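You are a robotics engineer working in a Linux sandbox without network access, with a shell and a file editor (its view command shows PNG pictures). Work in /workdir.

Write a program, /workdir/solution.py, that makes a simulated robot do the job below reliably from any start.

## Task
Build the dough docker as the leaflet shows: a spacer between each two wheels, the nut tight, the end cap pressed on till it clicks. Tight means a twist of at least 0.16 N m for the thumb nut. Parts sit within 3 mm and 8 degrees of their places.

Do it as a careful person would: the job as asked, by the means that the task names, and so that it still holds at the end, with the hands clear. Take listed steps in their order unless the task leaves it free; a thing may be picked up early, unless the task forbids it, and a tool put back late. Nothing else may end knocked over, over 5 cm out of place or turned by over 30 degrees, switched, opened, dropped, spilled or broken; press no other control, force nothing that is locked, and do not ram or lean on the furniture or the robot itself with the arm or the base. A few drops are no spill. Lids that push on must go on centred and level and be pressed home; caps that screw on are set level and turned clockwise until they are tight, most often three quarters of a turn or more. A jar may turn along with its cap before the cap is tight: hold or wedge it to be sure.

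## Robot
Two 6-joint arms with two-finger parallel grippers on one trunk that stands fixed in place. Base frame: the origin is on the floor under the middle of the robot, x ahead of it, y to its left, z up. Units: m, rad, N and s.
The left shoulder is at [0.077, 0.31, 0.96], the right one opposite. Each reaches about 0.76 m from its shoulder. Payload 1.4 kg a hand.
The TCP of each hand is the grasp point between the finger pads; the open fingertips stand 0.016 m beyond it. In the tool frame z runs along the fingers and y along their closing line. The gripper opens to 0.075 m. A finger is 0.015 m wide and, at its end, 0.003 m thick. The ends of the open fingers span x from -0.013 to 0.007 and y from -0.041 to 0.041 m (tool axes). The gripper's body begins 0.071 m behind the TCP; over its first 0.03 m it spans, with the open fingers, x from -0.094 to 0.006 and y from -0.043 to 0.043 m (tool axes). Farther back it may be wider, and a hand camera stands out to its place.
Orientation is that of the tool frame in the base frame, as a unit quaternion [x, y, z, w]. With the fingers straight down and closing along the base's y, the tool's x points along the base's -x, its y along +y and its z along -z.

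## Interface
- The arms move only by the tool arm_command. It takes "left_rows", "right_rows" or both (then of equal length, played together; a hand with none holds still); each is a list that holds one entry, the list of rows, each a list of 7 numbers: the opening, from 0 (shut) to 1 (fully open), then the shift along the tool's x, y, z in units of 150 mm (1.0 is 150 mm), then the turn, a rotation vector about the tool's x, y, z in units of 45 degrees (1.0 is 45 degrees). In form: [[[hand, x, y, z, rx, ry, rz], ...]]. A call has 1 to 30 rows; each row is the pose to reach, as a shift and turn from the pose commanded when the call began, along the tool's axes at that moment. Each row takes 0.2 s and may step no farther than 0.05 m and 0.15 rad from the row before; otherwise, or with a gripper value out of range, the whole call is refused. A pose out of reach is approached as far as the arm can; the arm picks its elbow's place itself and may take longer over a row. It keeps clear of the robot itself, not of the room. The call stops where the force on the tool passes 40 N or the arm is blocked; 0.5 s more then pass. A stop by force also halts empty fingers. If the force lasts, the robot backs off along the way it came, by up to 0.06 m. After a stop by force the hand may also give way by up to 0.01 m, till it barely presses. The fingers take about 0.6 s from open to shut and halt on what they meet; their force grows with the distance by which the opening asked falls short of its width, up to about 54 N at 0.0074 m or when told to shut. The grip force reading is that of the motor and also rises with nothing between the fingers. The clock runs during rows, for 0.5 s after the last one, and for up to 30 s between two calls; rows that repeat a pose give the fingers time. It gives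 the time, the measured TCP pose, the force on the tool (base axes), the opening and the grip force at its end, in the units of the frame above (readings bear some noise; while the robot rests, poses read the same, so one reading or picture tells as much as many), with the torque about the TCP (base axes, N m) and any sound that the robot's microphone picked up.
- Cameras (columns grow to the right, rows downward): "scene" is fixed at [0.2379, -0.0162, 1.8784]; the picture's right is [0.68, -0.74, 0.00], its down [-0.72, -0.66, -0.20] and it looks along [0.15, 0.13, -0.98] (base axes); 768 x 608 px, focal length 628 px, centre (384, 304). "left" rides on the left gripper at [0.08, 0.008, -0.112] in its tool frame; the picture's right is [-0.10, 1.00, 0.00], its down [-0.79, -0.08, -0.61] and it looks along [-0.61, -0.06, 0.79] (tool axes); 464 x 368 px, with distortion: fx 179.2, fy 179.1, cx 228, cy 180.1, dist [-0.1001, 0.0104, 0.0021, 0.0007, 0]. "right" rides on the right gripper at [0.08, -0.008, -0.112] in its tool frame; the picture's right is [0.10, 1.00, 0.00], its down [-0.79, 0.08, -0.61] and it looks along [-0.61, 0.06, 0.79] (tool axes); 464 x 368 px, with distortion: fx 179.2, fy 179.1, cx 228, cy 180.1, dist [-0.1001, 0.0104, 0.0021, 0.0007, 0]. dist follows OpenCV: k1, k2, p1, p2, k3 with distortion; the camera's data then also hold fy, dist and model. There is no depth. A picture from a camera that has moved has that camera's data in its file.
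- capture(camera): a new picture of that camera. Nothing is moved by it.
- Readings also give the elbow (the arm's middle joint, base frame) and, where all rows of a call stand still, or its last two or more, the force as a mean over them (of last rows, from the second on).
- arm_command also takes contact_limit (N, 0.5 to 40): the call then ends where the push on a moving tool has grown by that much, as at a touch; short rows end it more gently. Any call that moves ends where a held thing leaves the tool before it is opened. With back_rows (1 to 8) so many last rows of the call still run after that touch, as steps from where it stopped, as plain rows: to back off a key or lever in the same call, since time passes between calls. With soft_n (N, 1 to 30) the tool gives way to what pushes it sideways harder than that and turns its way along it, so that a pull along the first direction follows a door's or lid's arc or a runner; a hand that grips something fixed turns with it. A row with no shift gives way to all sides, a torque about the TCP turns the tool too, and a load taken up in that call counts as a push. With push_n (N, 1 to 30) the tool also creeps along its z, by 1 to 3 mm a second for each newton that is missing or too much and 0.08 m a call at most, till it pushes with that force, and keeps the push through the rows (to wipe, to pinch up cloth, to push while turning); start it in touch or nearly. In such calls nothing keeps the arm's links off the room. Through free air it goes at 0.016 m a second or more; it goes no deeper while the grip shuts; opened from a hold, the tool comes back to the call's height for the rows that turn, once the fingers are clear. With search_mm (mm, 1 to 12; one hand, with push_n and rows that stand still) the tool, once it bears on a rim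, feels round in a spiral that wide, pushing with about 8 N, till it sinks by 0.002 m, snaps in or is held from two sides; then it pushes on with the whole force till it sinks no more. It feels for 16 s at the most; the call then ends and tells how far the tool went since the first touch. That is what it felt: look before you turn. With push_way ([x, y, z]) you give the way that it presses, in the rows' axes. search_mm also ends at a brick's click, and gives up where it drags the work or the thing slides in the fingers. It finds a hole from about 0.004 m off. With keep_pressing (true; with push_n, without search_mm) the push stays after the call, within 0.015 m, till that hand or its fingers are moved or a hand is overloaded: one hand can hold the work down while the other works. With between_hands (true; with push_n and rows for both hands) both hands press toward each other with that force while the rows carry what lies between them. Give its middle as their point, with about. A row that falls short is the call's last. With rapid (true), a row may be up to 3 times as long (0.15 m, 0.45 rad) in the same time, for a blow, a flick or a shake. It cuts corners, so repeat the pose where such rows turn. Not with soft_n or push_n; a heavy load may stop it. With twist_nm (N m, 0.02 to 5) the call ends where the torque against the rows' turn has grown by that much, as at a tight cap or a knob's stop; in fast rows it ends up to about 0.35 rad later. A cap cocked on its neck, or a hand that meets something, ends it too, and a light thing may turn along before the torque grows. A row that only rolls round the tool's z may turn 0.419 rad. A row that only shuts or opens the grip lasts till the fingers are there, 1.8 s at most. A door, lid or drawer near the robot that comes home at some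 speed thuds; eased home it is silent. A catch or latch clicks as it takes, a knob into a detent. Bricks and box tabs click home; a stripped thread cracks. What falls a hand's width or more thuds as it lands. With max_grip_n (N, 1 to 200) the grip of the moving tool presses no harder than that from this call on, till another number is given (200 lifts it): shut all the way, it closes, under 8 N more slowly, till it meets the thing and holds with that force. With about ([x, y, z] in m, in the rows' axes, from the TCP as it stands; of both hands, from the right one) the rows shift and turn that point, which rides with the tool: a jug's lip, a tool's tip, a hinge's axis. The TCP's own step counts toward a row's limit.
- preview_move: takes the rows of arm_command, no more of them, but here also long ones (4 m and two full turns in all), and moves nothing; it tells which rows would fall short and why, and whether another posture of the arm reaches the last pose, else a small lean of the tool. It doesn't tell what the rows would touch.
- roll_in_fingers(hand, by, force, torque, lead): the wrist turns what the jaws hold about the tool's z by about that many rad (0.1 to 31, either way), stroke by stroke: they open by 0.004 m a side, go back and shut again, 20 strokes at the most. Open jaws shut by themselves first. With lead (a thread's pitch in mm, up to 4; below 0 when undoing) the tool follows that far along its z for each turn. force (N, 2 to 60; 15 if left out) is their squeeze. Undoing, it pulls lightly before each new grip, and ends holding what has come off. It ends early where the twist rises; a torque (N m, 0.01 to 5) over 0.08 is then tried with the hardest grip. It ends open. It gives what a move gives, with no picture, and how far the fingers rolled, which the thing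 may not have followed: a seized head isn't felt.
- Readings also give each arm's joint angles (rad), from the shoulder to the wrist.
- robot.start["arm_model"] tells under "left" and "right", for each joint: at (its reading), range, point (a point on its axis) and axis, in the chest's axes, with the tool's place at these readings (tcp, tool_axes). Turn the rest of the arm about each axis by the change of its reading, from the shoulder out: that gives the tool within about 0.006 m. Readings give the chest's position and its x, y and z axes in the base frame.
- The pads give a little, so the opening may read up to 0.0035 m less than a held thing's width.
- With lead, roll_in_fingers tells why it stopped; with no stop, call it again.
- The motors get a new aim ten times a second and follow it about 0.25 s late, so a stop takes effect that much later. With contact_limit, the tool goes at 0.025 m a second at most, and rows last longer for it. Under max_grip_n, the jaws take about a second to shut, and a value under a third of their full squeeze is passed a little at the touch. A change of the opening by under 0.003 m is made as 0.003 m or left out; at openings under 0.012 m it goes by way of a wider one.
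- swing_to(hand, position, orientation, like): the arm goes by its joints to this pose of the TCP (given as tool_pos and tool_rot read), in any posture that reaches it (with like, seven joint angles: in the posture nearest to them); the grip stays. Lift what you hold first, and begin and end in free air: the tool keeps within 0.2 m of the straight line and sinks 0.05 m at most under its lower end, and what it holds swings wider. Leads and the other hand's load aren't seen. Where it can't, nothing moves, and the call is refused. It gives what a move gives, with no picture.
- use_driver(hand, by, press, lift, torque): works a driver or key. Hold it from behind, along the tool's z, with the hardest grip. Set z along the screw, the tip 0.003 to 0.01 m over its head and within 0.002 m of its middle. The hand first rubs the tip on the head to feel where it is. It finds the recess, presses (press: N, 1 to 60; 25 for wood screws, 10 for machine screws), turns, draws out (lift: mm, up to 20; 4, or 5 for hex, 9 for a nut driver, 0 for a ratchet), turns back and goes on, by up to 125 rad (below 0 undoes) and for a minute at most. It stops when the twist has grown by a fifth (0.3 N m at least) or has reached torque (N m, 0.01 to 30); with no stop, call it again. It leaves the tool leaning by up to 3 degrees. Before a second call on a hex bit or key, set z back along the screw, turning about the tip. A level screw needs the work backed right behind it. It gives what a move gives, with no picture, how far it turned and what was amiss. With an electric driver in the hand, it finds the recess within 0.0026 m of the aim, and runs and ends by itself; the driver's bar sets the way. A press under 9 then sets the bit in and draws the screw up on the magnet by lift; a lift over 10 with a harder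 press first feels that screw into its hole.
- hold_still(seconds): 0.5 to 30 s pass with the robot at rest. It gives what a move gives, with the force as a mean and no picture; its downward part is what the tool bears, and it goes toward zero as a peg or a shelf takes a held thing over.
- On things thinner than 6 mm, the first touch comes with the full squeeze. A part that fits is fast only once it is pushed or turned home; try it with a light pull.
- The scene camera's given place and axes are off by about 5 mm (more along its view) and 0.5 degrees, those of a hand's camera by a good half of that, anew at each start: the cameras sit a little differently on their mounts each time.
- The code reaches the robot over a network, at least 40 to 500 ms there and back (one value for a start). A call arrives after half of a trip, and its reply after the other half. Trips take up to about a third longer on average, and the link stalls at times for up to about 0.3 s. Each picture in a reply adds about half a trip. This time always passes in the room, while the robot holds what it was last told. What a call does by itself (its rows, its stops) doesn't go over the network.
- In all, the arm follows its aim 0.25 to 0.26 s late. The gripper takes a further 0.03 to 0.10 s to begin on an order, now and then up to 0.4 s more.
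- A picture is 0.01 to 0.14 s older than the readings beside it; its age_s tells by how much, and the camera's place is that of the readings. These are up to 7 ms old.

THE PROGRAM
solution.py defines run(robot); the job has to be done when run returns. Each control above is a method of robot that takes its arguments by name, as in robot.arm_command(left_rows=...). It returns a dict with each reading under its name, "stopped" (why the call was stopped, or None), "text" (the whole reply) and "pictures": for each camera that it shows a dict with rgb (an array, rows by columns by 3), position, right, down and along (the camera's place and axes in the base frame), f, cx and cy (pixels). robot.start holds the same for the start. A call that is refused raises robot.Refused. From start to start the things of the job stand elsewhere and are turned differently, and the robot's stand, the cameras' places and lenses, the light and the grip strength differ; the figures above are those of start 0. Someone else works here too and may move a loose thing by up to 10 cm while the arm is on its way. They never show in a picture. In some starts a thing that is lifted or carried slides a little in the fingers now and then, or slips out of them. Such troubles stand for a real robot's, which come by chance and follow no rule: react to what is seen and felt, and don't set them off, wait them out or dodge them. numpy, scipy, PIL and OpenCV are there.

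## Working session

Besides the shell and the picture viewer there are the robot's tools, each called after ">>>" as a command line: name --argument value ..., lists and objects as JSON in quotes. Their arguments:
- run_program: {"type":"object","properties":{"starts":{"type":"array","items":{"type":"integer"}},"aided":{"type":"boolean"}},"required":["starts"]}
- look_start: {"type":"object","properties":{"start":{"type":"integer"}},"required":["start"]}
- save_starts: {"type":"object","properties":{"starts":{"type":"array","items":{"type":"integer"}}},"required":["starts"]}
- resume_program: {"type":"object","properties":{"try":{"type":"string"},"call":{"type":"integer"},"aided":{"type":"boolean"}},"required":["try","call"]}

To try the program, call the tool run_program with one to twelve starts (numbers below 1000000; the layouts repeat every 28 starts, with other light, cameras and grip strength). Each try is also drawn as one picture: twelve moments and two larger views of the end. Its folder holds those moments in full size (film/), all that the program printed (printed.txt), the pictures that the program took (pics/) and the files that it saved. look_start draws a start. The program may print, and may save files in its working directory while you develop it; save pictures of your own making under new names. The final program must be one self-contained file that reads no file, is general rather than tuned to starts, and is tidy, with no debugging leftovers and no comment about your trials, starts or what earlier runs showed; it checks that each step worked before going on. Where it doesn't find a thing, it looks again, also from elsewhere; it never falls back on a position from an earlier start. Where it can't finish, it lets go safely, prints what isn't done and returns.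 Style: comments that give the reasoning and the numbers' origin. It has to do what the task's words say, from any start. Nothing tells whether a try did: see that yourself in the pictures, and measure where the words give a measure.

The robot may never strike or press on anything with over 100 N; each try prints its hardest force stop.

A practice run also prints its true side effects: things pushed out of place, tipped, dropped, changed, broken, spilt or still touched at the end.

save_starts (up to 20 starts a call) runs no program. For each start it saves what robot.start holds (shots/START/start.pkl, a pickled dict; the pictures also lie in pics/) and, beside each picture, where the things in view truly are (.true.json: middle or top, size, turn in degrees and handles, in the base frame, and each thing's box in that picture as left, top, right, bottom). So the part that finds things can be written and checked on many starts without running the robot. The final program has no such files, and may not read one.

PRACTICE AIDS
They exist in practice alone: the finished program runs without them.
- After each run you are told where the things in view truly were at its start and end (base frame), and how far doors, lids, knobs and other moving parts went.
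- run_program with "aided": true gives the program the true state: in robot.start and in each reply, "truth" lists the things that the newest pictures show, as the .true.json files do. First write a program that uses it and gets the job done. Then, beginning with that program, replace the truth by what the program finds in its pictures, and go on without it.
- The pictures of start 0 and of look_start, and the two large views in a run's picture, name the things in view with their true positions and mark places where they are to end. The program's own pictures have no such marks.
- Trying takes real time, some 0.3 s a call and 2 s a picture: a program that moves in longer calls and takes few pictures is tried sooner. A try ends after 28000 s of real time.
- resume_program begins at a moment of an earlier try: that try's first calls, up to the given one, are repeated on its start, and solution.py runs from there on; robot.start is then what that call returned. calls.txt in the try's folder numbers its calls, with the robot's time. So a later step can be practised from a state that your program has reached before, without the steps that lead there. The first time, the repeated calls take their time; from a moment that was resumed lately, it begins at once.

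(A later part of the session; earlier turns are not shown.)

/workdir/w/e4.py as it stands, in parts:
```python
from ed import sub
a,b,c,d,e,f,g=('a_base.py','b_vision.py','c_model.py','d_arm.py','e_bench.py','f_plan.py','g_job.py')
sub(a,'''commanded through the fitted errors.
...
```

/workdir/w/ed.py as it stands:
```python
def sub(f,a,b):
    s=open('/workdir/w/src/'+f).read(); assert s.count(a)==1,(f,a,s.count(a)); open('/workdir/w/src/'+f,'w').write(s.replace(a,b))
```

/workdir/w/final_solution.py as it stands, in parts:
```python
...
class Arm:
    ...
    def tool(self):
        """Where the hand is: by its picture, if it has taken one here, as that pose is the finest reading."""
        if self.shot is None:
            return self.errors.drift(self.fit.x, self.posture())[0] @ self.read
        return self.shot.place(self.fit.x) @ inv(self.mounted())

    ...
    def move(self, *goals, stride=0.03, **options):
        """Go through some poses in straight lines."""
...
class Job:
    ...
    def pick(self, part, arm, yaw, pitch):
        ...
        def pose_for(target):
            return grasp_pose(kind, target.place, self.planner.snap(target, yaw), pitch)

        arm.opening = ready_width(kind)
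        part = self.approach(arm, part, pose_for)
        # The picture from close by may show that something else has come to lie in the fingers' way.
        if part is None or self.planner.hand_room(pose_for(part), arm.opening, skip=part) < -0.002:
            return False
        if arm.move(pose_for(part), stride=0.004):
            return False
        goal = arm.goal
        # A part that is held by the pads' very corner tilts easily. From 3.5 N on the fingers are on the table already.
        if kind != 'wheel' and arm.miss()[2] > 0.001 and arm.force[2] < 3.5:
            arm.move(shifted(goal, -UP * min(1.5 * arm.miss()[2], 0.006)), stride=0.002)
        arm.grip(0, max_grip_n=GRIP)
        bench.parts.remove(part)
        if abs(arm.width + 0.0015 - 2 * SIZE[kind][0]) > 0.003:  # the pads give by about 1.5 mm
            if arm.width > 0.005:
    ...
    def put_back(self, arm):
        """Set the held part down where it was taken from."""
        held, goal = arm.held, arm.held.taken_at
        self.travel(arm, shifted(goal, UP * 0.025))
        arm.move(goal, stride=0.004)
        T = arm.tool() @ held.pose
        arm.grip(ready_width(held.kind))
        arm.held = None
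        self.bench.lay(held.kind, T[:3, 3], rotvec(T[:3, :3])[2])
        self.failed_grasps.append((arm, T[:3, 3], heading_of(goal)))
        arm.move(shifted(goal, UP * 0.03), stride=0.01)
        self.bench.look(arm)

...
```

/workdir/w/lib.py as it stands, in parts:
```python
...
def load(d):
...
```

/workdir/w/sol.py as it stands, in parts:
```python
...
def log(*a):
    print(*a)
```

View /workdir/w/v.jpg

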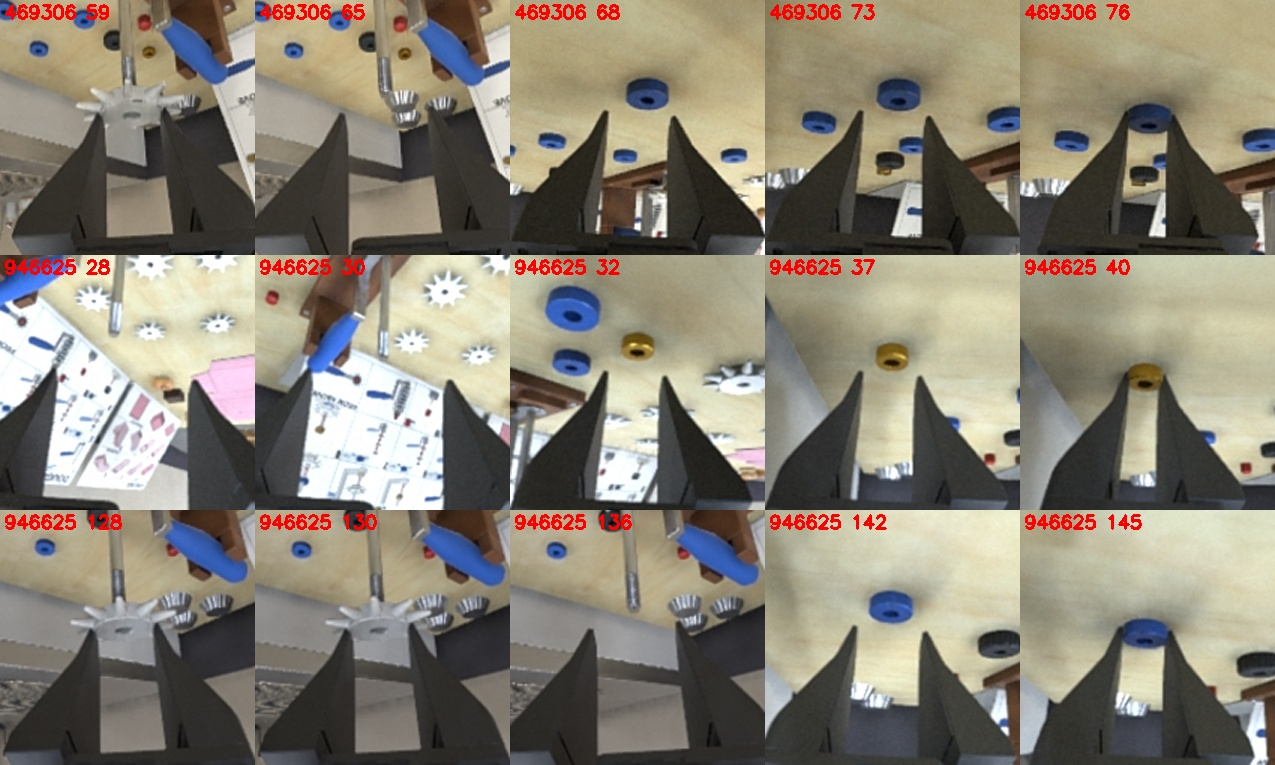

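```bash
cat > /workdir/solution.py <<'EOF'
def run(robot):
    print(robot.start['stopped'])
    print(robot.start['text'])
EOF
```

```text
(no output)
```

>>> resume_program --try "036_start469306" --call 69

```text
start 469306: the program ran to its end; ended at 116 s after 0 calls; force stops 1, the hardest at 40 N; side effects: none; picture: runs/037_start469306/film.png
truly, at the start (base frame, m): pin wheel middle [0.596, 0.115, 0.744], turned -86.0 degrees; blue spacer middle [0.53, -0.109, 0.744], turned -51.0 degrees; pin wheel middle [0.535, 0.221, 0.744], turned -37.0 degrees; blue spacer middle [0.371, -0.007, 0.744], turned -29.0 degrees; pin wheel middle [0.495, 0.12, 0.744], turned -8.0 degrees; blue spacer middle [0.456, -0.159, 0.744], turned -45.0 degrees; pin wheel middle [0.424, 0.212, 0.744], turned -16.0 degrees; blue spacer middle [0.522, -0.193, 0.744], turned 122.0 degrees; pin wheel middle [0.415, 0.119, 0.744], turned 20.0 degrees; blue spacer middle [0.448, -0.084, 0.744], turned 42.0 degrees; pin wheel middle [0.325, 0.21, 0.744], turned 36.0 degrees; blue spacer middle [0.331, -0.143, 0.744], turned 45.0 degrees; pin wheel middle [0.31, 0.093, 0.744], turned 65.0 degrees; brass bush middle [0.341, -0.204, 0.744], turned 46.0 degrees; thumb nut middle [0.582, -0.108, 0.746], turned 8.0 degrees; red end cap middle [0.583, -0.06, 0.747], turned -32.0 degrees
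truly, at the end (base frame, m): pin wheel middle [0.596, 0.115, 0.744], turned -86.0 degrees; blue spacer middle [0.53, -0.109, 0.744], turned -51.0 degrees; pin wheel middle [0.535, 0.221, 0.744], turned -37.0 degrees; blue spacer middle [0.371, -0.007, 0.744], turned -29.0 degrees; pin wheel middle [0.495, 0.12, 0.744], turned -8.0 degrees; blue spacer middle [0.456, -0.159, 0.744], turned -45.0 degrees; pin wheel middle [0.424, 0.212, 0.744], turned -16.0 degrees; blue spacer middle [0.522, -0.193, 0.744], turned 122.0 degrees; pin wheel middle [0.415, 0.119, 0.744], turned 20.0 degrees; blue spacer middle [0.448, -0.084, 0.744], turned 42.0 degrees; pin wheel middle [0.325, 0.21, 0.744], turned 36.0 degrees; blue spacer middle [0.331, -0.143, 0.744], turned 45.0 degrees; pin wheel middle [0.47, -0.001, 0.775], turned 71.0 degrees; brass bush middle [0.47, -0.001, 0.766], turned 58.0 degrees; thumb nut middle [0.582, -0.108, 0.746], turned 8.0 degrees; red end cap middle [0.583, -0.06, 0.747], turned -32.0 degrees
stopped in row 5 (right hand): the force on the tool passed its limit at 40 N (the readings are from after the stop); the commanded pose is now the measured one
t: 116.0
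left_tool_pos: [0.3169, 0.4754, 0.9944]
left_tool_rot: [-0.273, 0.954, 0.018, 0.126]
left_force: [0.7, 0.0, -1.2]
left_wrist_torque: [-0.01, 0.01, 0.0]
left_grip_width: 0.0452
left_finger_force: 0.1
left_joint angles: [-0.618, 0.084, 0.0, 1.667, 1.14, 1.52, -0.056]
left_elbow: [0.094, 0.325, 1.2231]
right_tool_pos: [0.3224, -0.1392, 0.7637]
right_tool_rot: [-0.215, 0.923, 0.093, 0.305]
right_force: [0.6, -0.3, 0.2]
right_wrist_torque: [0.0, 0.02, 0.03]
right_grip_width: 0.0348
right_finger_force: 0.0
right_joint angles: [0.545, 0.291, 0.0, 2.676, -0.475, 1.581, 0.082]
right_elbow: [0.142, -0.25, 1.2128]
right joints allow a turn about the tool's z of: [2.094, -2.269]
chest position: [0.0001, 0.0002, 0.9602]
chest axes: [[1.0, 0.0, 0.0], [0.0, 1.0, 0.0], [0.0, 0.0, 1.0]]
stops so far: 1, the hardest at 40 N
stopped in row 5 (right hand): the force on the tool passed its limit at 40 N (the readings are from after the stop); the commanded pose is now the measured one
```

>>> resume_program --try "036_start946625" --call 33

```text
start 946625: the program ran to its end; ended at 53 s after 0 calls; force stops 1, the hardest at 40 N; side effects: none; picture: runs/038_start946625/film.png
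truly, at the start (base frame, m): brass bush middle [0.294, -0.098, 0.744], turned -59.0 degrees; pin wheel middle [0.543, 0.031, 0.744], turned -73.0 degrees; blue spacer middle [0.44, -0.269, 0.744], turned -42.0 degrees; pin wheel middle [0.5, 0.141, 0.744], turned -54.0 degrees; blue spacer middle [0.342, -0.111, 0.744], turned -53.0 degrees; pin wheel middle [0.442, 0.001, 0.744], turned -1.0 degrees; blue spacer middle [0.401, -0.159, 0.744], turned -37.0 degrees; pin wheel middle [0.389, 0.159, 0.744], turned 6.0 degrees; blue spacer middle [0.293, -0.142, 0.744], turned -16.0 degrees; pin wheel middle [0.365, 0.019, 0.744], turned 20.0 degrees; blue spacer middle [0.364, -0.22, 0.744], turned -2.0 degrees; pin wheel middle [0.294, 0.16, 0.744], turned 13.0 degrees; blue spacer middle [0.268, -0.218, 0.744], turned 35.0 degrees; pin wheel middle [0.267, -0.019, 0.744], turned 58.0 degrees; brass bush middle [0.325, -0.323, 0.744], turned 149.0 degrees; thumb nut middle [0.469, -0.184, 0.746], turned -34.0 degrees
truly, at the end (base frame, m): brass bush middle [0.294, -0.098, 0.744], turned -59.0 degrees; pin wheel middle [0.543, 0.031, 0.744], turned -73.0 degrees; blue spacer middle [0.44, -0.269, 0.744], turned -42.0 degrees; pin wheel middle [0.5, 0.141, 0.744], turned -54.0 degrees; blue spacer middle [0.342, -0.111, 0.744], turned -53.0 degrees; pin wheel middle [0.442, 0.001, 0.744], turned -1.0 degrees; blue spacer middle [0.401, -0.159, 0.744], turned -37.0 degrees; pin wheel middle [0.389, 0.159, 0.744], turned 6.0 degrees; blue spacer middle [0.293, -0.142, 0.744], turned -16.0 degrees; pin wheel middle [0.365, 0.019, 0.744], turned 20.0 degrees; blue spacer middle [0.364, -0.22, 0.744], turned -2.0 degrees; pin wheel middle [0.294, 0.16, 0.744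], turned 13.0 degrees; blue spacer middle [0.268, -0.218, 0.744], turned 35.0 degrees; pin wheel middle [0.267, -0.019, 0.744], turned 58.0 degrees; brass bush middle [0.325, -0.323, 0.744], turned 149.0 degrees; thumb nut middle [0.469, -0.184, 0.746], turned -34.0 degrees
stopped in row 5 (right hand): the force on the tool passed its limit at 40 N (the readings are from after the stop); the commanded pose is now the measured one
t: 53.1
left_tool_pos: [0.3107, 0.4608, 0.9955]
left_tool_rot: [-0.267, 0.96, 0.034, 0.081]
left_force: [-0.8, -0.3, 0.5]
left_wrist_torque: [-0.01, 0.01, 0.01]
left_grip_width: 0.075
left_finger_force: 0.0
left_joint angles: [-0.557, 0.106, 0.0, 1.637, 1.225, 1.592, -0.016]
left_elbow: [0.1011, 0.325, 1.2232]
right_tool_pos: [0.2873, -0.1033, 0.7545]
right_tool_rot: [-0.309, 0.906, 0.119, 0.265]
right_force: [-1.0, -0.5, 0.3]
right_wrist_torque: [0.05, 0.01, 0.0]
right_grip_width: 0.0295
right_finger_force: 0.0
right_joint angles: [0.688, 0.323, 0.0, 2.653, -0.422, 1.536, 0.042]
right_elbow: [0.1401, -0.2341, 1.2101]
right joints allow a turn about the tool's z of: [0.0, -1.745]
chest position: [0.0, -0.0001, 0.9599]
chest axes: [[1.0, 0.0, 0.0], [0.0, 1.0, 0.0], [0.0, 0.0, 1.0]]
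stops so far: 1, the hardest at 40 N
stopped in row 5 (right hand): the force on the tool passed its limit at 40 N (the readings are from after the stop); the commanded pose is now the measured one
```

>>> resume_program --try "036_start946625" --call 138

```text
start 946625: the program ran to its end; ended at 222 s after 0 calls; force stops 1, the hardest at 40 N; side effects: none; picture: runs/039_start946625/film.png
truly, at the start (base frame, m): brass bush middle [0.294, -0.098, 0.744], turned -59.0 degrees; pin wheel middle [0.543, 0.031, 0.744], turned -73.0 degrees; blue spacer middle [0.44, -0.269, 0.744], turned -42.0 degrees; pin wheel middle [0.5, 0.141, 0.744], turned -54.0 degrees; blue spacer middle [0.342, -0.111, 0.744], turned -53.0 degrees; pin wheel middle [0.442, 0.001, 0.744], turned -1.0 degrees; blue spacer middle [0.401, -0.159, 0.744], turned -37.0 degrees; pin wheel middle [0.389, 0.159, 0.744], turned 6.0 degrees; blue spacer middle [0.293, -0.142, 0.744], turned -16.0 degrees; pin wheel middle [0.365, 0.019, 0.744], turned 20.0 degrees; blue spacer middle [0.364, -0.22, 0.744], turned -2.0 degrees; pin wheel middle [0.294, 0.16, 0.744], turned 13.0 degrees; blue spacer middle [0.268, -0.218, 0.744], turned 35.0 degrees; pin wheel middle [0.267, -0.019, 0.744], turned 58.0 degrees; brass bush middle [0.325, -0.323, 0.744], turned 149.0 degrees; thumb nut middle [0.469, -0.184, 0.746], turned -34.0 degrees
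truly, at the end (base frame, m): brass bush middle [0.294, -0.098, 0.744], turned -59.0 degrees; pin wheel middle [0.543, 0.031, 0.744], turned -73.0 degrees; blue spacer middle [0.44, -0.269, 0.744], turned -42.0 degrees; pin wheel middle [0.5, 0.141, 0.744], turned -54.0 degrees; pin wheel middle [0.442, 0.001, 0.744], turned -1.0 degrees; blue spacer middle [0.401, -0.159, 0.744], turned -37.0 degrees; pin wheel middle [0.422, -0.101, 0.792], turned -12.0 degrees; blue spacer middle [0.293, -0.142, 0.744], turned -16.0 degrees; pin wheel middle [0.422, -0.101, 0.809], turned 23.0 degrees; pin wheel middle [0.294, 0.16, 0.744], turned 13.0 degrees; blue spacer middle [0.268, -0.218, 0.744], turned 35.0 degrees; pin wheel middle [0.421, -0.101, 0.775], turned 27.0 degrees; thumb nut middle [0.469, -0.184, 0.746], turned -34.0 degrees; red end cap middle [0.579, -0.177, 0.747], turned -24.0 degrees; docker frame middle [0.499, -0.101, 0.832], turned -90.0 degrees; pink box right lid wing middle [0.276, 0.411, 0.741], turned to 0.0 degrees (shut 90.0, open 0.0)
truly, parts that move: pink box right lid wing turns from 90 (shut) to 0 (open) degrees: 0 at the start, 0 to 0 on the way, 0 at the end
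None
t: 222.1
left_tool_pos: [0.3124, 0.4575, 0.9966]
left_tool_rot: [-0.266, 0.96, 0.038, 0.081]
left_force: [0.8, 0.2, 0.9]
left_wrist_torque: [0.01, -0.02, 0.04]
left_grip_width: 0.0451
left_finger_force: 0.0
left_joint angles: [-0.541, 0.103, 0.0, 1.635, 1.227, 1.599, -0.003]
left_elbow: [0.1011, 0.324, 1.2232]
right_tool_pos: [0.2877, -0.1445, 0.8032]
right_tool_rot: [-0.261, 0.932, 0.093, 0.233]
right_force: [-0.3, -0.9, 2.1]
right_wrist_torque: [-0.03, 0.07, 0.03]
right_grip_width: 0.0358
right_finger_force: 0.0
right_joint angles: [0.569, 0.042, 0.0, 2.618, -0.024, 1.531, 0.033]
right_elbow: [0.0861, -0.2831, 1.2241]
right hand out of reach, approached as far as the arm can: row 18 (row 18: the arm would meet the robot's body; short by 0.011 m and 0.0 rad)
right joints allow a turn about the tool's z of: [0.0, -2.094]
chest position: [0.0, -0.0001, 0.9599]
chest axes: [[1.0, 0.0, 0.0], [0.0, 1.0, 0.0], [0.0, 0.0, 1.0]]
stops so far: 1, the hardest at 40 N
```

>>> resume_program --try "035_start654873" --call 152

```text
start 654873: the program ran to its end; ended at 236 s after 0 calls; force stops 1, the hardest at 40 N; side effects: none; picture: runs/040_start654873/film.png
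truly, at the start (base frame, m): brass bush middle [0.525, 0.057, 0.744], turned 160.0 degrees; pin wheel middle [0.583, 0.275, 0.744], turned -93.0 degrees; blue spacer middle [0.485, -0.049, 0.744], turned -27.0 degrees; pin wheel middle [0.502, 0.361, 0.744], turned -54.0 degrees; blue spacer middle [0.546, 0.006, 0.744], turned -27.0 degrees; pin wheel middle [0.397, 0.148, 0.744], turned -21.0 degrees; blue spacer middle [0.45, 0.048, 0.744], turned -20.0 degrees; pin wheel middle [0.415, 0.359, 0.744], turned -2.0 degrees; blue spacer middle [0.417, -0.017, 0.744], turned 5.0 degrees; pin wheel middle [0.486, 0.248, 0.744], turned 12.0 degrees; blue spacer middle [0.323, -0.004, 0.744], turned 68.0 degrees; pin wheel middle [0.323, 0.367, 0.744], turned 48.0 degrees; blue spacer middle [0.316, 0.067, 0.744], turned 19.0 degrees; pin wheel middle [0.345, 0.257, 0.744], turned 49.0 degrees; brass bush middle [0.576, -0.045, 0.744], turned 108.0 degrees; thumb nut middle [0.59, 0.092, 0.746], turned -18.0 degrees
truly, at the end (base frame, m): pin wheel middle [0.583, 0.275, 0.744], turned -93.0 degrees; blue spacer middle [0.485, -0.049, 0.744], turned -27.0 degrees; pin wheel middle [0.505, 0.358, 0.744], turned -58.0 degrees; blue spacer middle [0.546, 0.006, 0.744], turned -27.0 degrees; pin wheel middle [0.47, 0.149, 0.775], turned -20.0 degrees; blue spacer middle [0.47, 0.149, 0.817], turned -12.0 degrees; pin wheel middle [0.47, 0.149, 0.809], turned -19.0 degrees; blue spacer middle [0.417, -0.017, 0.744], turned 5.0 degrees; pin wheel middle [0.486, 0.248, 0.744], turned 12.0 degrees; blue spacer middle [0.47, 0.149, 0.8], turned 94.0 degrees; pin wheel middle [0.303, 0.419, 0.744], turned 49.0 degrees; blue spacer middle [0.471, 0.149, 0.783], turned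 52.0 degrees; pin wheel middle [0.47, 0.149, 0.792], turned 52.0 degrees; brass bush middle [0.576, -0.045, 0.744], turned 108.0 degrees; thumb nut middle [0.59, 0.092, 0.746], turned -18.0 degrees; red end cap middle [0.643, -0.003, 0.747], turned 48.0 degrees
stopped in row 1 (left hand): the force on the tool passed its limit at 40 N (the readings are from after the stop); the commanded pose is now the measured one
t: 235.8
left_tool_pos: [0.4969, 0.3619, 0.7619]
left_tool_rot: [-0.144, 0.94, 0.05, 0.304]
left_force: [-1.0, -0.8, 0.5]
left_mean force: [-1.11, -0.23, 1.28]
left_wrist_torque: [0.0, -0.07, 0.02]
left_grip_width: 0.049
left_finger_force: 0.1
left_joint angles: [-0.112, 0.621, 0.0, 2.053, -0.15, 1.689, 0.154]
left_elbow: [0.233, 0.3189, 1.175]
right_tool_pos: [0.3075, -0.4795, 1.0045]
right_tool_rot: [0.305, 0.943, -0.055, 0.123]
right_force: [-0.8, 0.5, -0.6]
right_mean force: [1.44, -0.37, 0.75]
right_wrist_torque: [0.0, 0.0, 0.01]
right_grip_width: 0.075
right_finger_force: 0.1
right_joint angles: [-0.611, 0.049, 0.0, 1.665, 1.157, 1.602, 0.009]
right_elbow: [0.087, -0.3192, 1.224]
left joints allow a turn about the tool's z of: [2.269, -1.92]
chest position: [-0.0002, 0.0001, 0.9601]
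chest axes: [[1.0, 0.0, 0.0], [0.0, 1.0, 0.0], [0.0, 0.0, 1.0]]
stops so far: 1, the hardest at 40 N
stopped in row 1 (left hand): the force on the tool passed its limit at 40 N (the readings are from after the stop); the commanded pose is now the measured one
```

```bash
cp /workdir/w/final_035.py /workdir/solution.py
```

```text
(no output)
```

```bash
cat > /workdir/solution.py <<'EOF'
import numpy as np
from scipy.spatial.transform import Rotation
def run(robot):
    r=robot.start
    R=Rotation.from_quat(r['right_tool_rot']).as_matrix(); op=r['right_grip_width']/0.075
    print(r['right_tool_pos'],r['right_force'],r['right_wrist_torque'])
    for i,d in enumerate([0.008]+[0.002]*9):
        s=R.T@[0,0,-d]/0.15
        n=2 if i==0 else 1
        r=robot.arm_command(right_rows=[[[op,*map(float,s*(k+1)/n),0,0,0] for k in range(n)]])
        print(i,r['right_tool_pos'],r['right_force'],r['right_wrist_torque'],r['right_joint angles'],r['stopped'],[l for l in r['text'].split('\n') if 'reach' in l or 'heard' in l])
        if r['stopped']: break
    robot.capture(camera='right'); robot.capture(camera='scene'); robot.capture(camera='left')
EOF
grep -h -o "hardest at [0-9]* N" -r /workdir/runs/*/printed.txt /workdir/runs/*/log.txt 2>/dev/null | sort | uniq -c; cd /workdir/w; cat > t66.py <<'EOF'
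from dev import *
import glob
for f in sorted(glob.glob('/workdir/runs/*/log.pkl')):
    try: L=load(os.path.dirname(f))
    except Exception as e: continue
    for i,(n,kw,r) in enumerate(L):
        if r.get('stopped') and 'force on the tool' in r['stopped']:
            s='left' if 'left_rows' in kw else 'right'
            print(f.split('/')[3],i,r['stopped'][:85],len(kw.get(s+'_rows',[[]])[0]),r[s+'_tool_pos'],r[s+'_force'])
EOF
timeout 500 python3 t66.py
```

```text
     10 hardest at 40 N
030_start53 122 stopped in row 1 (right hand): the force on the tool passed its limit at 40 N (the re 2 [0.3036, -0.1686, 0.753] [2.0, 0.7, 0.3]
031_start295656 140 stopped in row 1 (left hand): the force on the tool passed its limit at 40 N (the rea 2 [0.4642, 0.2584, 0.7612] [-0.9, 0.5, -0.5]
```

>>> resume_program --try "036_start469306" --call 68

```text
start 469306: the program ran to its end; ended at 123 s after 13 calls; force stops 0; side effects: none; picture: runs/041_start469306/film.png
truly, at the start (base frame, m): pin wheel middle [0.596, 0.115, 0.744], turned -86.0 degrees; blue spacer middle [0.53, -0.109, 0.744], turned -51.0 degrees; pin wheel middle [0.535, 0.221, 0.744], turned -37.0 degrees; blue spacer middle [0.371, -0.007, 0.744], turned -29.0 degrees; pin wheel middle [0.495, 0.12, 0.744], turned -8.0 degrees; blue spacer middle [0.456, -0.159, 0.744], turned -45.0 degrees; pin wheel middle [0.424, 0.212, 0.744], turned -16.0 degrees; blue spacer middle [0.522, -0.193, 0.744], turned 122.0 degrees; pin wheel middle [0.415, 0.119, 0.744], turned 20.0 degrees; blue spacer middle [0.448, -0.084, 0.744], turned 42.0 degrees; pin wheel middle [0.325, 0.21, 0.744], turned 36.0 degrees; blue spacer middle [0.331, -0.143, 0.744], turned 45.0 degrees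; pin wheel middle [0.31, 0.093, 0.744], turned 65.0 degrees; brass bush middle [0.341, -0.204, 0.744], turned 46.0 degrees; thumb nut middle [0.582, -0.108, 0.746], turned 8.0 degrees; red end cap middle [0.583, -0.06, 0.747], turned -32.0 degrees
truly, at the end (base frame, m): pin wheel middle [0.596, 0.115, 0.744], turned -86.0 degrees; blue spacer middle [0.53, -0.109, 0.744], turned -51.0 degrees; pin wheel middle [0.535, 0.221, 0.744], turned -37.0 degrees; blue spacer middle [0.371, -0.007, 0.744], turned -29.0 degrees; pin wheel middle [0.495, 0.12, 0.744], turned -8.0 degrees; blue spacer middle [0.456, -0.159, 0.744], turned -45.0 degrees; pin wheel middle [0.424, 0.212, 0.744], turned -16.0 degrees; blue spacer middle [0.522, -0.193, 0.744], turned 122.0 degrees; pin wheel middle [0.415, 0.119, 0.744], turned 20.0 degrees; blue spacer middle [0.448, -0.084, 0.744], turned 42.0 degrees; pin wheel middle [0.325, 0.21, 0.744], turned 36.0 degrees; blue spacer middle [0.331, -0.143, 0.744], turned 45.0 degrees; pin wheel middle [0.47, -0.001, 0.775], turned 71.0 degrees; thumb nut middle [0.582, -0.108, 0.746], turned 8.0 degrees; red end cap middle [0.583, -0.06, 0.747], turned -32.0 degrees; pink box right lid wing middle [0.326, 0.511, 0.741], turned to 0.0 degrees (shut 90.0, open 0.0)
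truly, parts that move: pink box right lid wing turns from 90 (shut) to 0 (open) degrees: 0 at the start, 0 to 0 on the way, 0 at the end
[0.3227, -0.1428, 0.7808] [0.2, -0.5, 1.1] [-0.05, 0.04, -0.01]
0 [0.3223, -0.1414, 0.7715] [-0.1, -1.3, 2.4] [0.01, 0.04, 0.02] [0.538, 0.25, 0.0, 2.676, -0.433, 1.58, 0.077] None []
1 [0.322, -0.1407, 0.7697] [0.5, -0.2, 1.5] [-0.02, 0.04, 0.06] [0.541, 0.258, 0.0, 2.677, -0.442, 1.581, 0.079] None []
2 [0.3222, -0.1405, 0.7674] [-0.7, 0.0, 3.3] [-0.05, 0.05, 0.05] [0.541, 0.272, 0.0, 2.679, -0.459, 1.581, 0.079] None []
3 [0.3219, -0.1405, 0.765] [0.7, 0.2, 1.0] [-0.03, 0.05, -0.02] [0.539, 0.283, 0.0, 2.679, -0.468, 1.58, 0.079] None []
4 [0.3221, -0.1408, 0.7637] [-0.7, 0.0, 3.8] [-0.12, 0.05, -0.01] [0.539, 0.291, 0.0, 2.679, -0.475, 1.58, 0.079] None []
5 [0.3219, -0.1406, 0.7635] [-1.3, -2.2, 8.0] [-0.12, 0.12, 0.04] [0.541, 0.291, 0.0, 2.679, -0.476, 1.581, 0.08] None []
6 [0.322, -0.1408, 0.7632] [-3.3, -2.5, 10.1] [-0.09, 0.21, 0.03] [0.539, 0.293, 0.0, 2.681, -0.48, 1.581, 0.079] None []
7 [0.322, -0.1409, 0.7627] [-5.9, -4.2, 15.9] [-0.06, 0.21, 0.04] [0.539, 0.295, 0.0, 2.683, -0.487, 1.581, 0.079] None []
8 [0.322, -0.141, 0.7625] [-7.7, -5.0, 20.7] [-0.06, 0.32, 0.05] [0.539, 0.297, 0.0, 2.686, -0.492, 1.581, 0.079] None []
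9 [0.3221, -0.1414, 0.7622] [-9.1, -6.4, 25.9] [-0.09, 0.39, 0.1] [0.538, 0.298, 0.0, 2.688, -0.497, 1.58, 0.079] None []
```

>>> resume_program --try "036_start946625" --call 32

```text
start 946625: the program ran to its end; ended at 59 s after 13 calls; force stops 0; side effects: none; picture: runs/042_start946625/film.png
truly, at the start (base frame, m): brass bush middle [0.294, -0.098, 0.744], turned -59.0 degrees; pin wheel middle [0.543, 0.031, 0.744], turned -73.0 degrees; blue spacer middle [0.44, -0.269, 0.744], turned -42.0 degrees; pin wheel middle [0.5, 0.141, 0.744], turned -54.0 degrees; blue spacer middle [0.342, -0.111, 0.744], turned -53.0 degrees; pin wheel middle [0.442, 0.001, 0.744], turned -1.0 degrees; blue spacer middle [0.401, -0.159, 0.744], turned -37.0 degrees; pin wheel middle [0.389, 0.159, 0.744], turned 6.0 degrees; blue spacer middle [0.293, -0.142, 0.744], turned -16.0 degrees; pin wheel middle [0.365, 0.019, 0.744], turned 20.0 degrees; blue spacer middle [0.364, -0.22, 0.744], turned -2.0 degrees; pin wheel middle [0.294, 0.16, 0.744], turned 13.0 degrees; blue spacer middle [0.268, -0.218, 0.744], turned 35.0 degrees; pin wheel middle [0.267, -0.019, 0.744], turned 58.0 degrees; brass bush middle [0.325, -0.323, 0.744], turned 149.0 degrees; thumb nut middle [0.469, -0.184, 0.746], turned -34.0 degrees
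truly, at the end (base frame, m): brass bush middle [0.294, -0.098, 0.744], turned -59.0 degrees; pin wheel middle [0.543, 0.031, 0.744], turned -73.0 degrees; blue spacer middle [0.44, -0.269, 0.744], turned -42.0 degrees; pin wheel middle [0.5, 0.141, 0.744], turned -54.0 degrees; blue spacer middle [0.342, -0.111, 0.744], turned -53.0 degrees; pin wheel middle [0.442, 0.001, 0.744], turned -1.0 degrees; blue spacer middle [0.401, -0.159, 0.744], turned -37.0 degrees; pin wheel middle [0.389, 0.159, 0.744], turned 6.0 degrees; blue spacer middle [0.293, -0.142, 0.744], turned -16.0 degrees; pin wheel middle [0.365, 0.019, 0.744], turned 20.0 degrees; blue spacer middle [0.364, -0.22, 0.744], turned -2.0 degrees; pin wheel middle [0.294, 0.16, 0.744], turned 13.0 degrees; blue spacer middle [0.268, -0.218, 0.744], turned 35.0 degrees; pin wheel middle [0.267, -0.019, 0.744], turned 58.0 degrees; brass bush middle [0.325, -0.323, 0.744], turned 149.0 degrees; thumb nut middle [0.469, -0.184, 0.746], turned -34.0 degrees
[0.2884, -0.1019, 0.7742] [0.3, -0.4, 1.0] [0.0, 0.03, 0.02]
0 [0.2878, -0.1025, 0.7652] [0.2, 0.0, 4.0] [-0.05, 0.05, -0.03] [0.691, 0.271, 0.0, 2.641, -0.358, 1.539, 0.044] None []
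1 [0.2874, -0.1024, 0.7625] [-2.1, -1.1, 3.9] [-0.03, 0.09, 0.07] [0.691, 0.284, 0.0, 2.644, -0.374, 1.539, 0.045] None []
2 [0.2877, -0.103, 0.7608] [-0.1, 0.1, 1.1] [0.01, 0.02, 0.01] [0.689, 0.293, 0.0, 2.644, -0.382, 1.539, 0.044] None []
3 [0.2876, -0.103, 0.7579] [0.5, 0.0, 1.5] [-0.02, 0.03, 0.03] [0.689, 0.305, 0.0, 2.646, -0.398, 1.539, 0.044] None []
4 [0.2879, -0.1028, 0.7565] [0.5, 0.0, 1.5] [-0.03, 0.05, 0.02] [0.689, 0.314, 0.0, 2.646, -0.408, 1.539, 0.044] None []
5 [0.2879, -0.1029, 0.7547] [-0.1, 0.5, 1.5] [-0.04, 0.02, 0.0] [0.689, 0.325, 0.0, 2.646, -0.415, 1.539, 0.044] None []
6 [0.2877, -0.1024, 0.7542] [-2.5, -3.5, 8.3] [-0.02, 0.13, 0.03] [0.691, 0.326, 0.0, 2.649, -0.426, 1.539, 0.045] None []
7 [0.2877, -0.1025, 0.7541] [-2.8, -3.2, 10.6] [-0.01, 0.12, 0.05] [0.689, 0.328, 0.0, 2.649, -0.426, 1.539, 0.044] None []
8 [0.2876, -0.1025, 0.7539] [-4.8, -4.6, 14.5] [0.0, 0.11, 0.05] [0.691, 0.328, 0.0, 2.655, -0.435, 1.539, 0.045] None []
9 [0.2879, -0.1027, 0.7538] [-7.0, -5.7, 20.0] [0.02, 0.05, 0.07] [0.689, 0.33, 0.0, 2.655, -0.436, 1.539, 0.044] None []
```

```bash
cp /workdir/w/final_035.py /workdir/solution.py
```

```text
(no output)
```

```bash
cat > /workdir/solution.py <<'EOF'
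import numpy as np
from scipy.spatial.transform import Rotation
def run(robot):
    r=robot.start
    R=Rotation.from_quat(r['right_tool_rot']).as_matrix(); op=r['right_grip_width']/0.075
    def go(d,n):
        s=R.T@[0,0,-d]/0.15
        r=robot.arm_command(right_rows=[[[op,*map(float,s*(k+1)/n),0,0,0] for k in range(n)]])
        if d>0: print(d,n,r['right_tool_pos'],r['right_force'],bool(r['stopped']))
        return r['stopped']
    for n in (11,11,11,5,5,5):
        if go(0.021,n): break
        go(-0.031,3); go(0.0101,2) if False else None
        s=R.T@[0,0,-0.01]/0.15
        robot.arm_command(right_rows=[[[op,*map(float,s*(k+1)/2),0,0,0] for k in range(2)]])
EOF
```

```text
(no output)
```

>>> resume_program --try "036_start469306" --call 68

```text
start 469306: the program ran to its end; ended at 134 s after 13 calls; force stops 1, the hardest at 40 N; side effects: none; picture: runs/043_start469306/film.png
truly, at the start (base frame, m): pin wheel middle [0.596, 0.115, 0.744], turned -86.0 degrees; blue spacer middle [0.53, -0.109, 0.744], turned -51.0 degrees; pin wheel middle [0.535, 0.221, 0.744], turned -37.0 degrees; blue spacer middle [0.371, -0.007, 0.744], turned -29.0 degrees; pin wheel middle [0.495, 0.12, 0.744], turned -8.0 degrees; blue spacer middle [0.456, -0.159, 0.744], turned -45.0 degrees; pin wheel middle [0.424, 0.212, 0.744], turned -16.0 degrees; blue spacer middle [0.522, -0.193, 0.744], turned 122.0 degrees; pin wheel middle [0.415, 0.119, 0.744], turned 20.0 degrees; blue spacer middle [0.448, -0.084, 0.744], turned 42.0 degrees; pin wheel middle [0.325, 0.21, 0.744], turned 36.0 degrees; blue spacer middle [0.331, -0.143, 0.744], turned 45.0 degrees; pin wheel middle [0.31, 0.093, 0.744], turned 65.0 degrees; brass bush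 middle [0.341, -0.204, 0.744], turned 46.0 degrees; thumb nut middle [0.582, -0.108, 0.746], turned 8.0 degrees; red end cap middle [0.583, -0.06, 0.747], turned -32.0 degrees
truly, at the end (base frame, m): pin wheel middle [0.596, 0.115, 0.744], turned -86.0 degrees; blue spacer middle [0.53, -0.109, 0.744], turned -51.0 degrees; pin wheel middle [0.535, 0.221, 0.744], turned -37.0 degrees; blue spacer middle [0.371, -0.007, 0.744], turned -29.0 degrees; pin wheel middle [0.495, 0.12, 0.744], turned -8.0 degrees; blue spacer middle [0.456, -0.159, 0.744], turned -45.0 degrees; pin wheel middle [0.424, 0.212, 0.744], turned -16.0 degrees; blue spacer middle [0.522, -0.193, 0.744], turned 122.0 degrees; pin wheel middle [0.415, 0.119, 0.744], turned 20.0 degrees; blue spacer middle [0.448, -0.084, 0.744], turned 42.0 degrees; pin wheel middle [0.325, 0.21, 0.744], turned 36.0 degrees; blue spacer middle [0.331, -0.143, 0.744], turned 45.0 degrees; pin wheel middle [0.47, -0.001, 0.775], turned 71.0 degrees; thumb nut middle [0.582, -0.108, 0.746], turned 8.0 degrees; red end cap middle [0.583, -0.06, 0.747], turned -32.0 degrees; pink box right lid wing middle [0.326, 0.511, 0.741], turned to 0.0 degrees (shut 90.0, open 0.0)
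truly, parts that move: pink box right lid wing turns from 90 (shut) to 0 (open) degrees: 0 at the start, 0 to 0 on the way, 0 at the end
0.021 11 [0.3221, -0.1415, 0.7629] [-5.2, -2.8, 15.7] False
0.021 11 [0.3231, -0.14, 0.763] [-4.4, -2.4, 11.7] False
0.021 11 [0.3222, -0.1409, 0.7629] [-4.8, -2.4, 13.0] False
0.021 5 [0.3226, -0.1406, 0.763] [-4.1, -2.8, 11.6] False
0.021 5 [0.3231, -0.14, 0.7638] [-0.9, -0.4, 0.1] True
```

>>> resume_program --try "036_start946625" --call 32

```text
start 946625: the program ran to its end; ended at 77 s after 18 calls; force stops 0; side effects: none; picture: runs/044_start946625/film.png
truly, at the start (base frame, m): brass bush middle [0.294, -0.098, 0.744], turned -59.0 degrees; pin wheel middle [0.543, 0.031, 0.744], turned -73.0 degrees; blue spacer middle [0.44, -0.269, 0.744], turned -42.0 degrees; pin wheel middle [0.5, 0.141, 0.744], turned -54.0 degrees; blue spacer middle [0.342, -0.111, 0.744], turned -53.0 degrees; pin wheel middle [0.442, 0.001, 0.744], turned -1.0 degrees; blue spacer middle [0.401, -0.159, 0.744], turned -37.0 degrees; pin wheel middle [0.389, 0.159, 0.744], turned 6.0 degrees; blue spacer middle [0.293, -0.142, 0.744], turned -16.0 degrees; pin wheel middle [0.365, 0.019, 0.744], turned 20.0 degrees; blue spacer middle [0.364, -0.22, 0.744], turned -2.0 degrees; pin wheel middle [0.294, 0.16, 0.744], turned 13.0 degrees; blue spacer middle [0.268, -0.218, 0.744], turned 35.0 degrees; pin wheel middle [0.267, -0.019, 0.744], turned 58.0 degrees; brass bush middle [0.325, -0.323, 0.744], turned 149.0 degrees; thumb nut middle [0.469, -0.184, 0.746], turned -34.0 degrees
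truly, at the end (base frame, m): brass bush middle [0.294, -0.098, 0.744], turned -59.0 degrees; pin wheel middle [0.543, 0.031, 0.744], turned -73.0 degrees; blue spacer middle [0.44, -0.269, 0.744], turned -42.0 degrees; pin wheel middle [0.5, 0.141, 0.744], turned -54.0 degrees; blue spacer middle [0.342, -0.111, 0.744], turned -53.0 degrees; pin wheel middle [0.442, 0.001, 0.744], turned -1.0 degrees; blue spacer middle [0.401, -0.159, 0.744], turned -37.0 degrees; pin wheel middle [0.389, 0.159, 0.744], turned 6.0 degrees; blue spacer middle [0.293, -0.142, 0.744], turned -16.0 degrees; pin wheel middle [0.365, 0.019, 0.744], turned 20.0 degrees; blue spacer middle [0.364, -0.22, 0.744], turned -2.0 degrees; pin wheel middle [0.294, 0.16, 0.744], turned 13.0 degrees; blue spacer middle [0.268, -0.218, 0.744], turned 35.0 degrees; pin wheel middle [0.267, -0.019, 0.744], turned 58.0 degrees; brass bush middle [0.325, -0.323, 0.744], turned 149.0 degrees; thumb nut middle [0.469, -0.184, 0.746], turned -34.0 degrees
0.021 11 [0.2881, -0.1028, 0.7542] [-3.2, -2.6, 7.2] False
0.021 11 [0.2886, -0.1025, 0.7542] [-1.0, -1.7, 7.6] False
0.021 11 [0.2884, -0.1028, 0.7541] [-2.6, -3.0, 8.8] False
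0.021 5 [0.2884, -0.1022, 0.7543] [-2.4, -2.6, 9.3] False
0.021 5 [0.2891, -0.1027, 0.7542] [-2.3, -1.4, 9.1] False
0.021 5 [0.2879, -0.103, 0.754] [-1.5, -1.9, 7.8] False
```

```bash
cp /workdir/w/final_035.py /workdir/solution.py
```

```text
(no output)
```

```bash
cd /workdir/w; python3 - <<'EOF'
from ed import sub
sub('g_job.py','''        if arm.move(pose_for(part), stride=0.004):
''','''        # The fingertips may touch the table, and near its base the arm is stiff, so they come down at 0.01 m/s.
        if arm.move(pose_for(part), stride=0.002):
''')
sub('g_job.py','''        arm.move(goal, stride=0.004)
        T = arm.tool() @ held.pose''','''        arm.move(goal, stride=0.002)
        T = arm.tool() @ held.pose''')
EOF
python3 final.py; python3 lint.py; cp -r src src_045; cp final_solution.py final_045.py; cp final_solution.py ../solution.py; diff final_035.py final_045.py; python3 -c "
import random
random.seed(4545)
print([28*random.randrange(1000,35000)+l for l in (1,26,9,3,6,0,5,7,20,22,15,27)])"
```

```text
1792 lines
attrs never read set()
1470c1470,1471
<         if arm.move(pose_for(part), stride=0.004):
---
>         # The fingertips may touch the table, and near its base the arm is stiff, so they come down at 0.01 m/s.
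>         if arm.move(pose_for(part), stride=0.002):
1523c1524
<         arm.move(goal, stride=0.004)
---
>         arm.move(goal, stride=0.002)
[71737, 738666, 393437, 266787, 367198, 225512, 864477, 133987, 450792, 636714, 776147, 698123]
```

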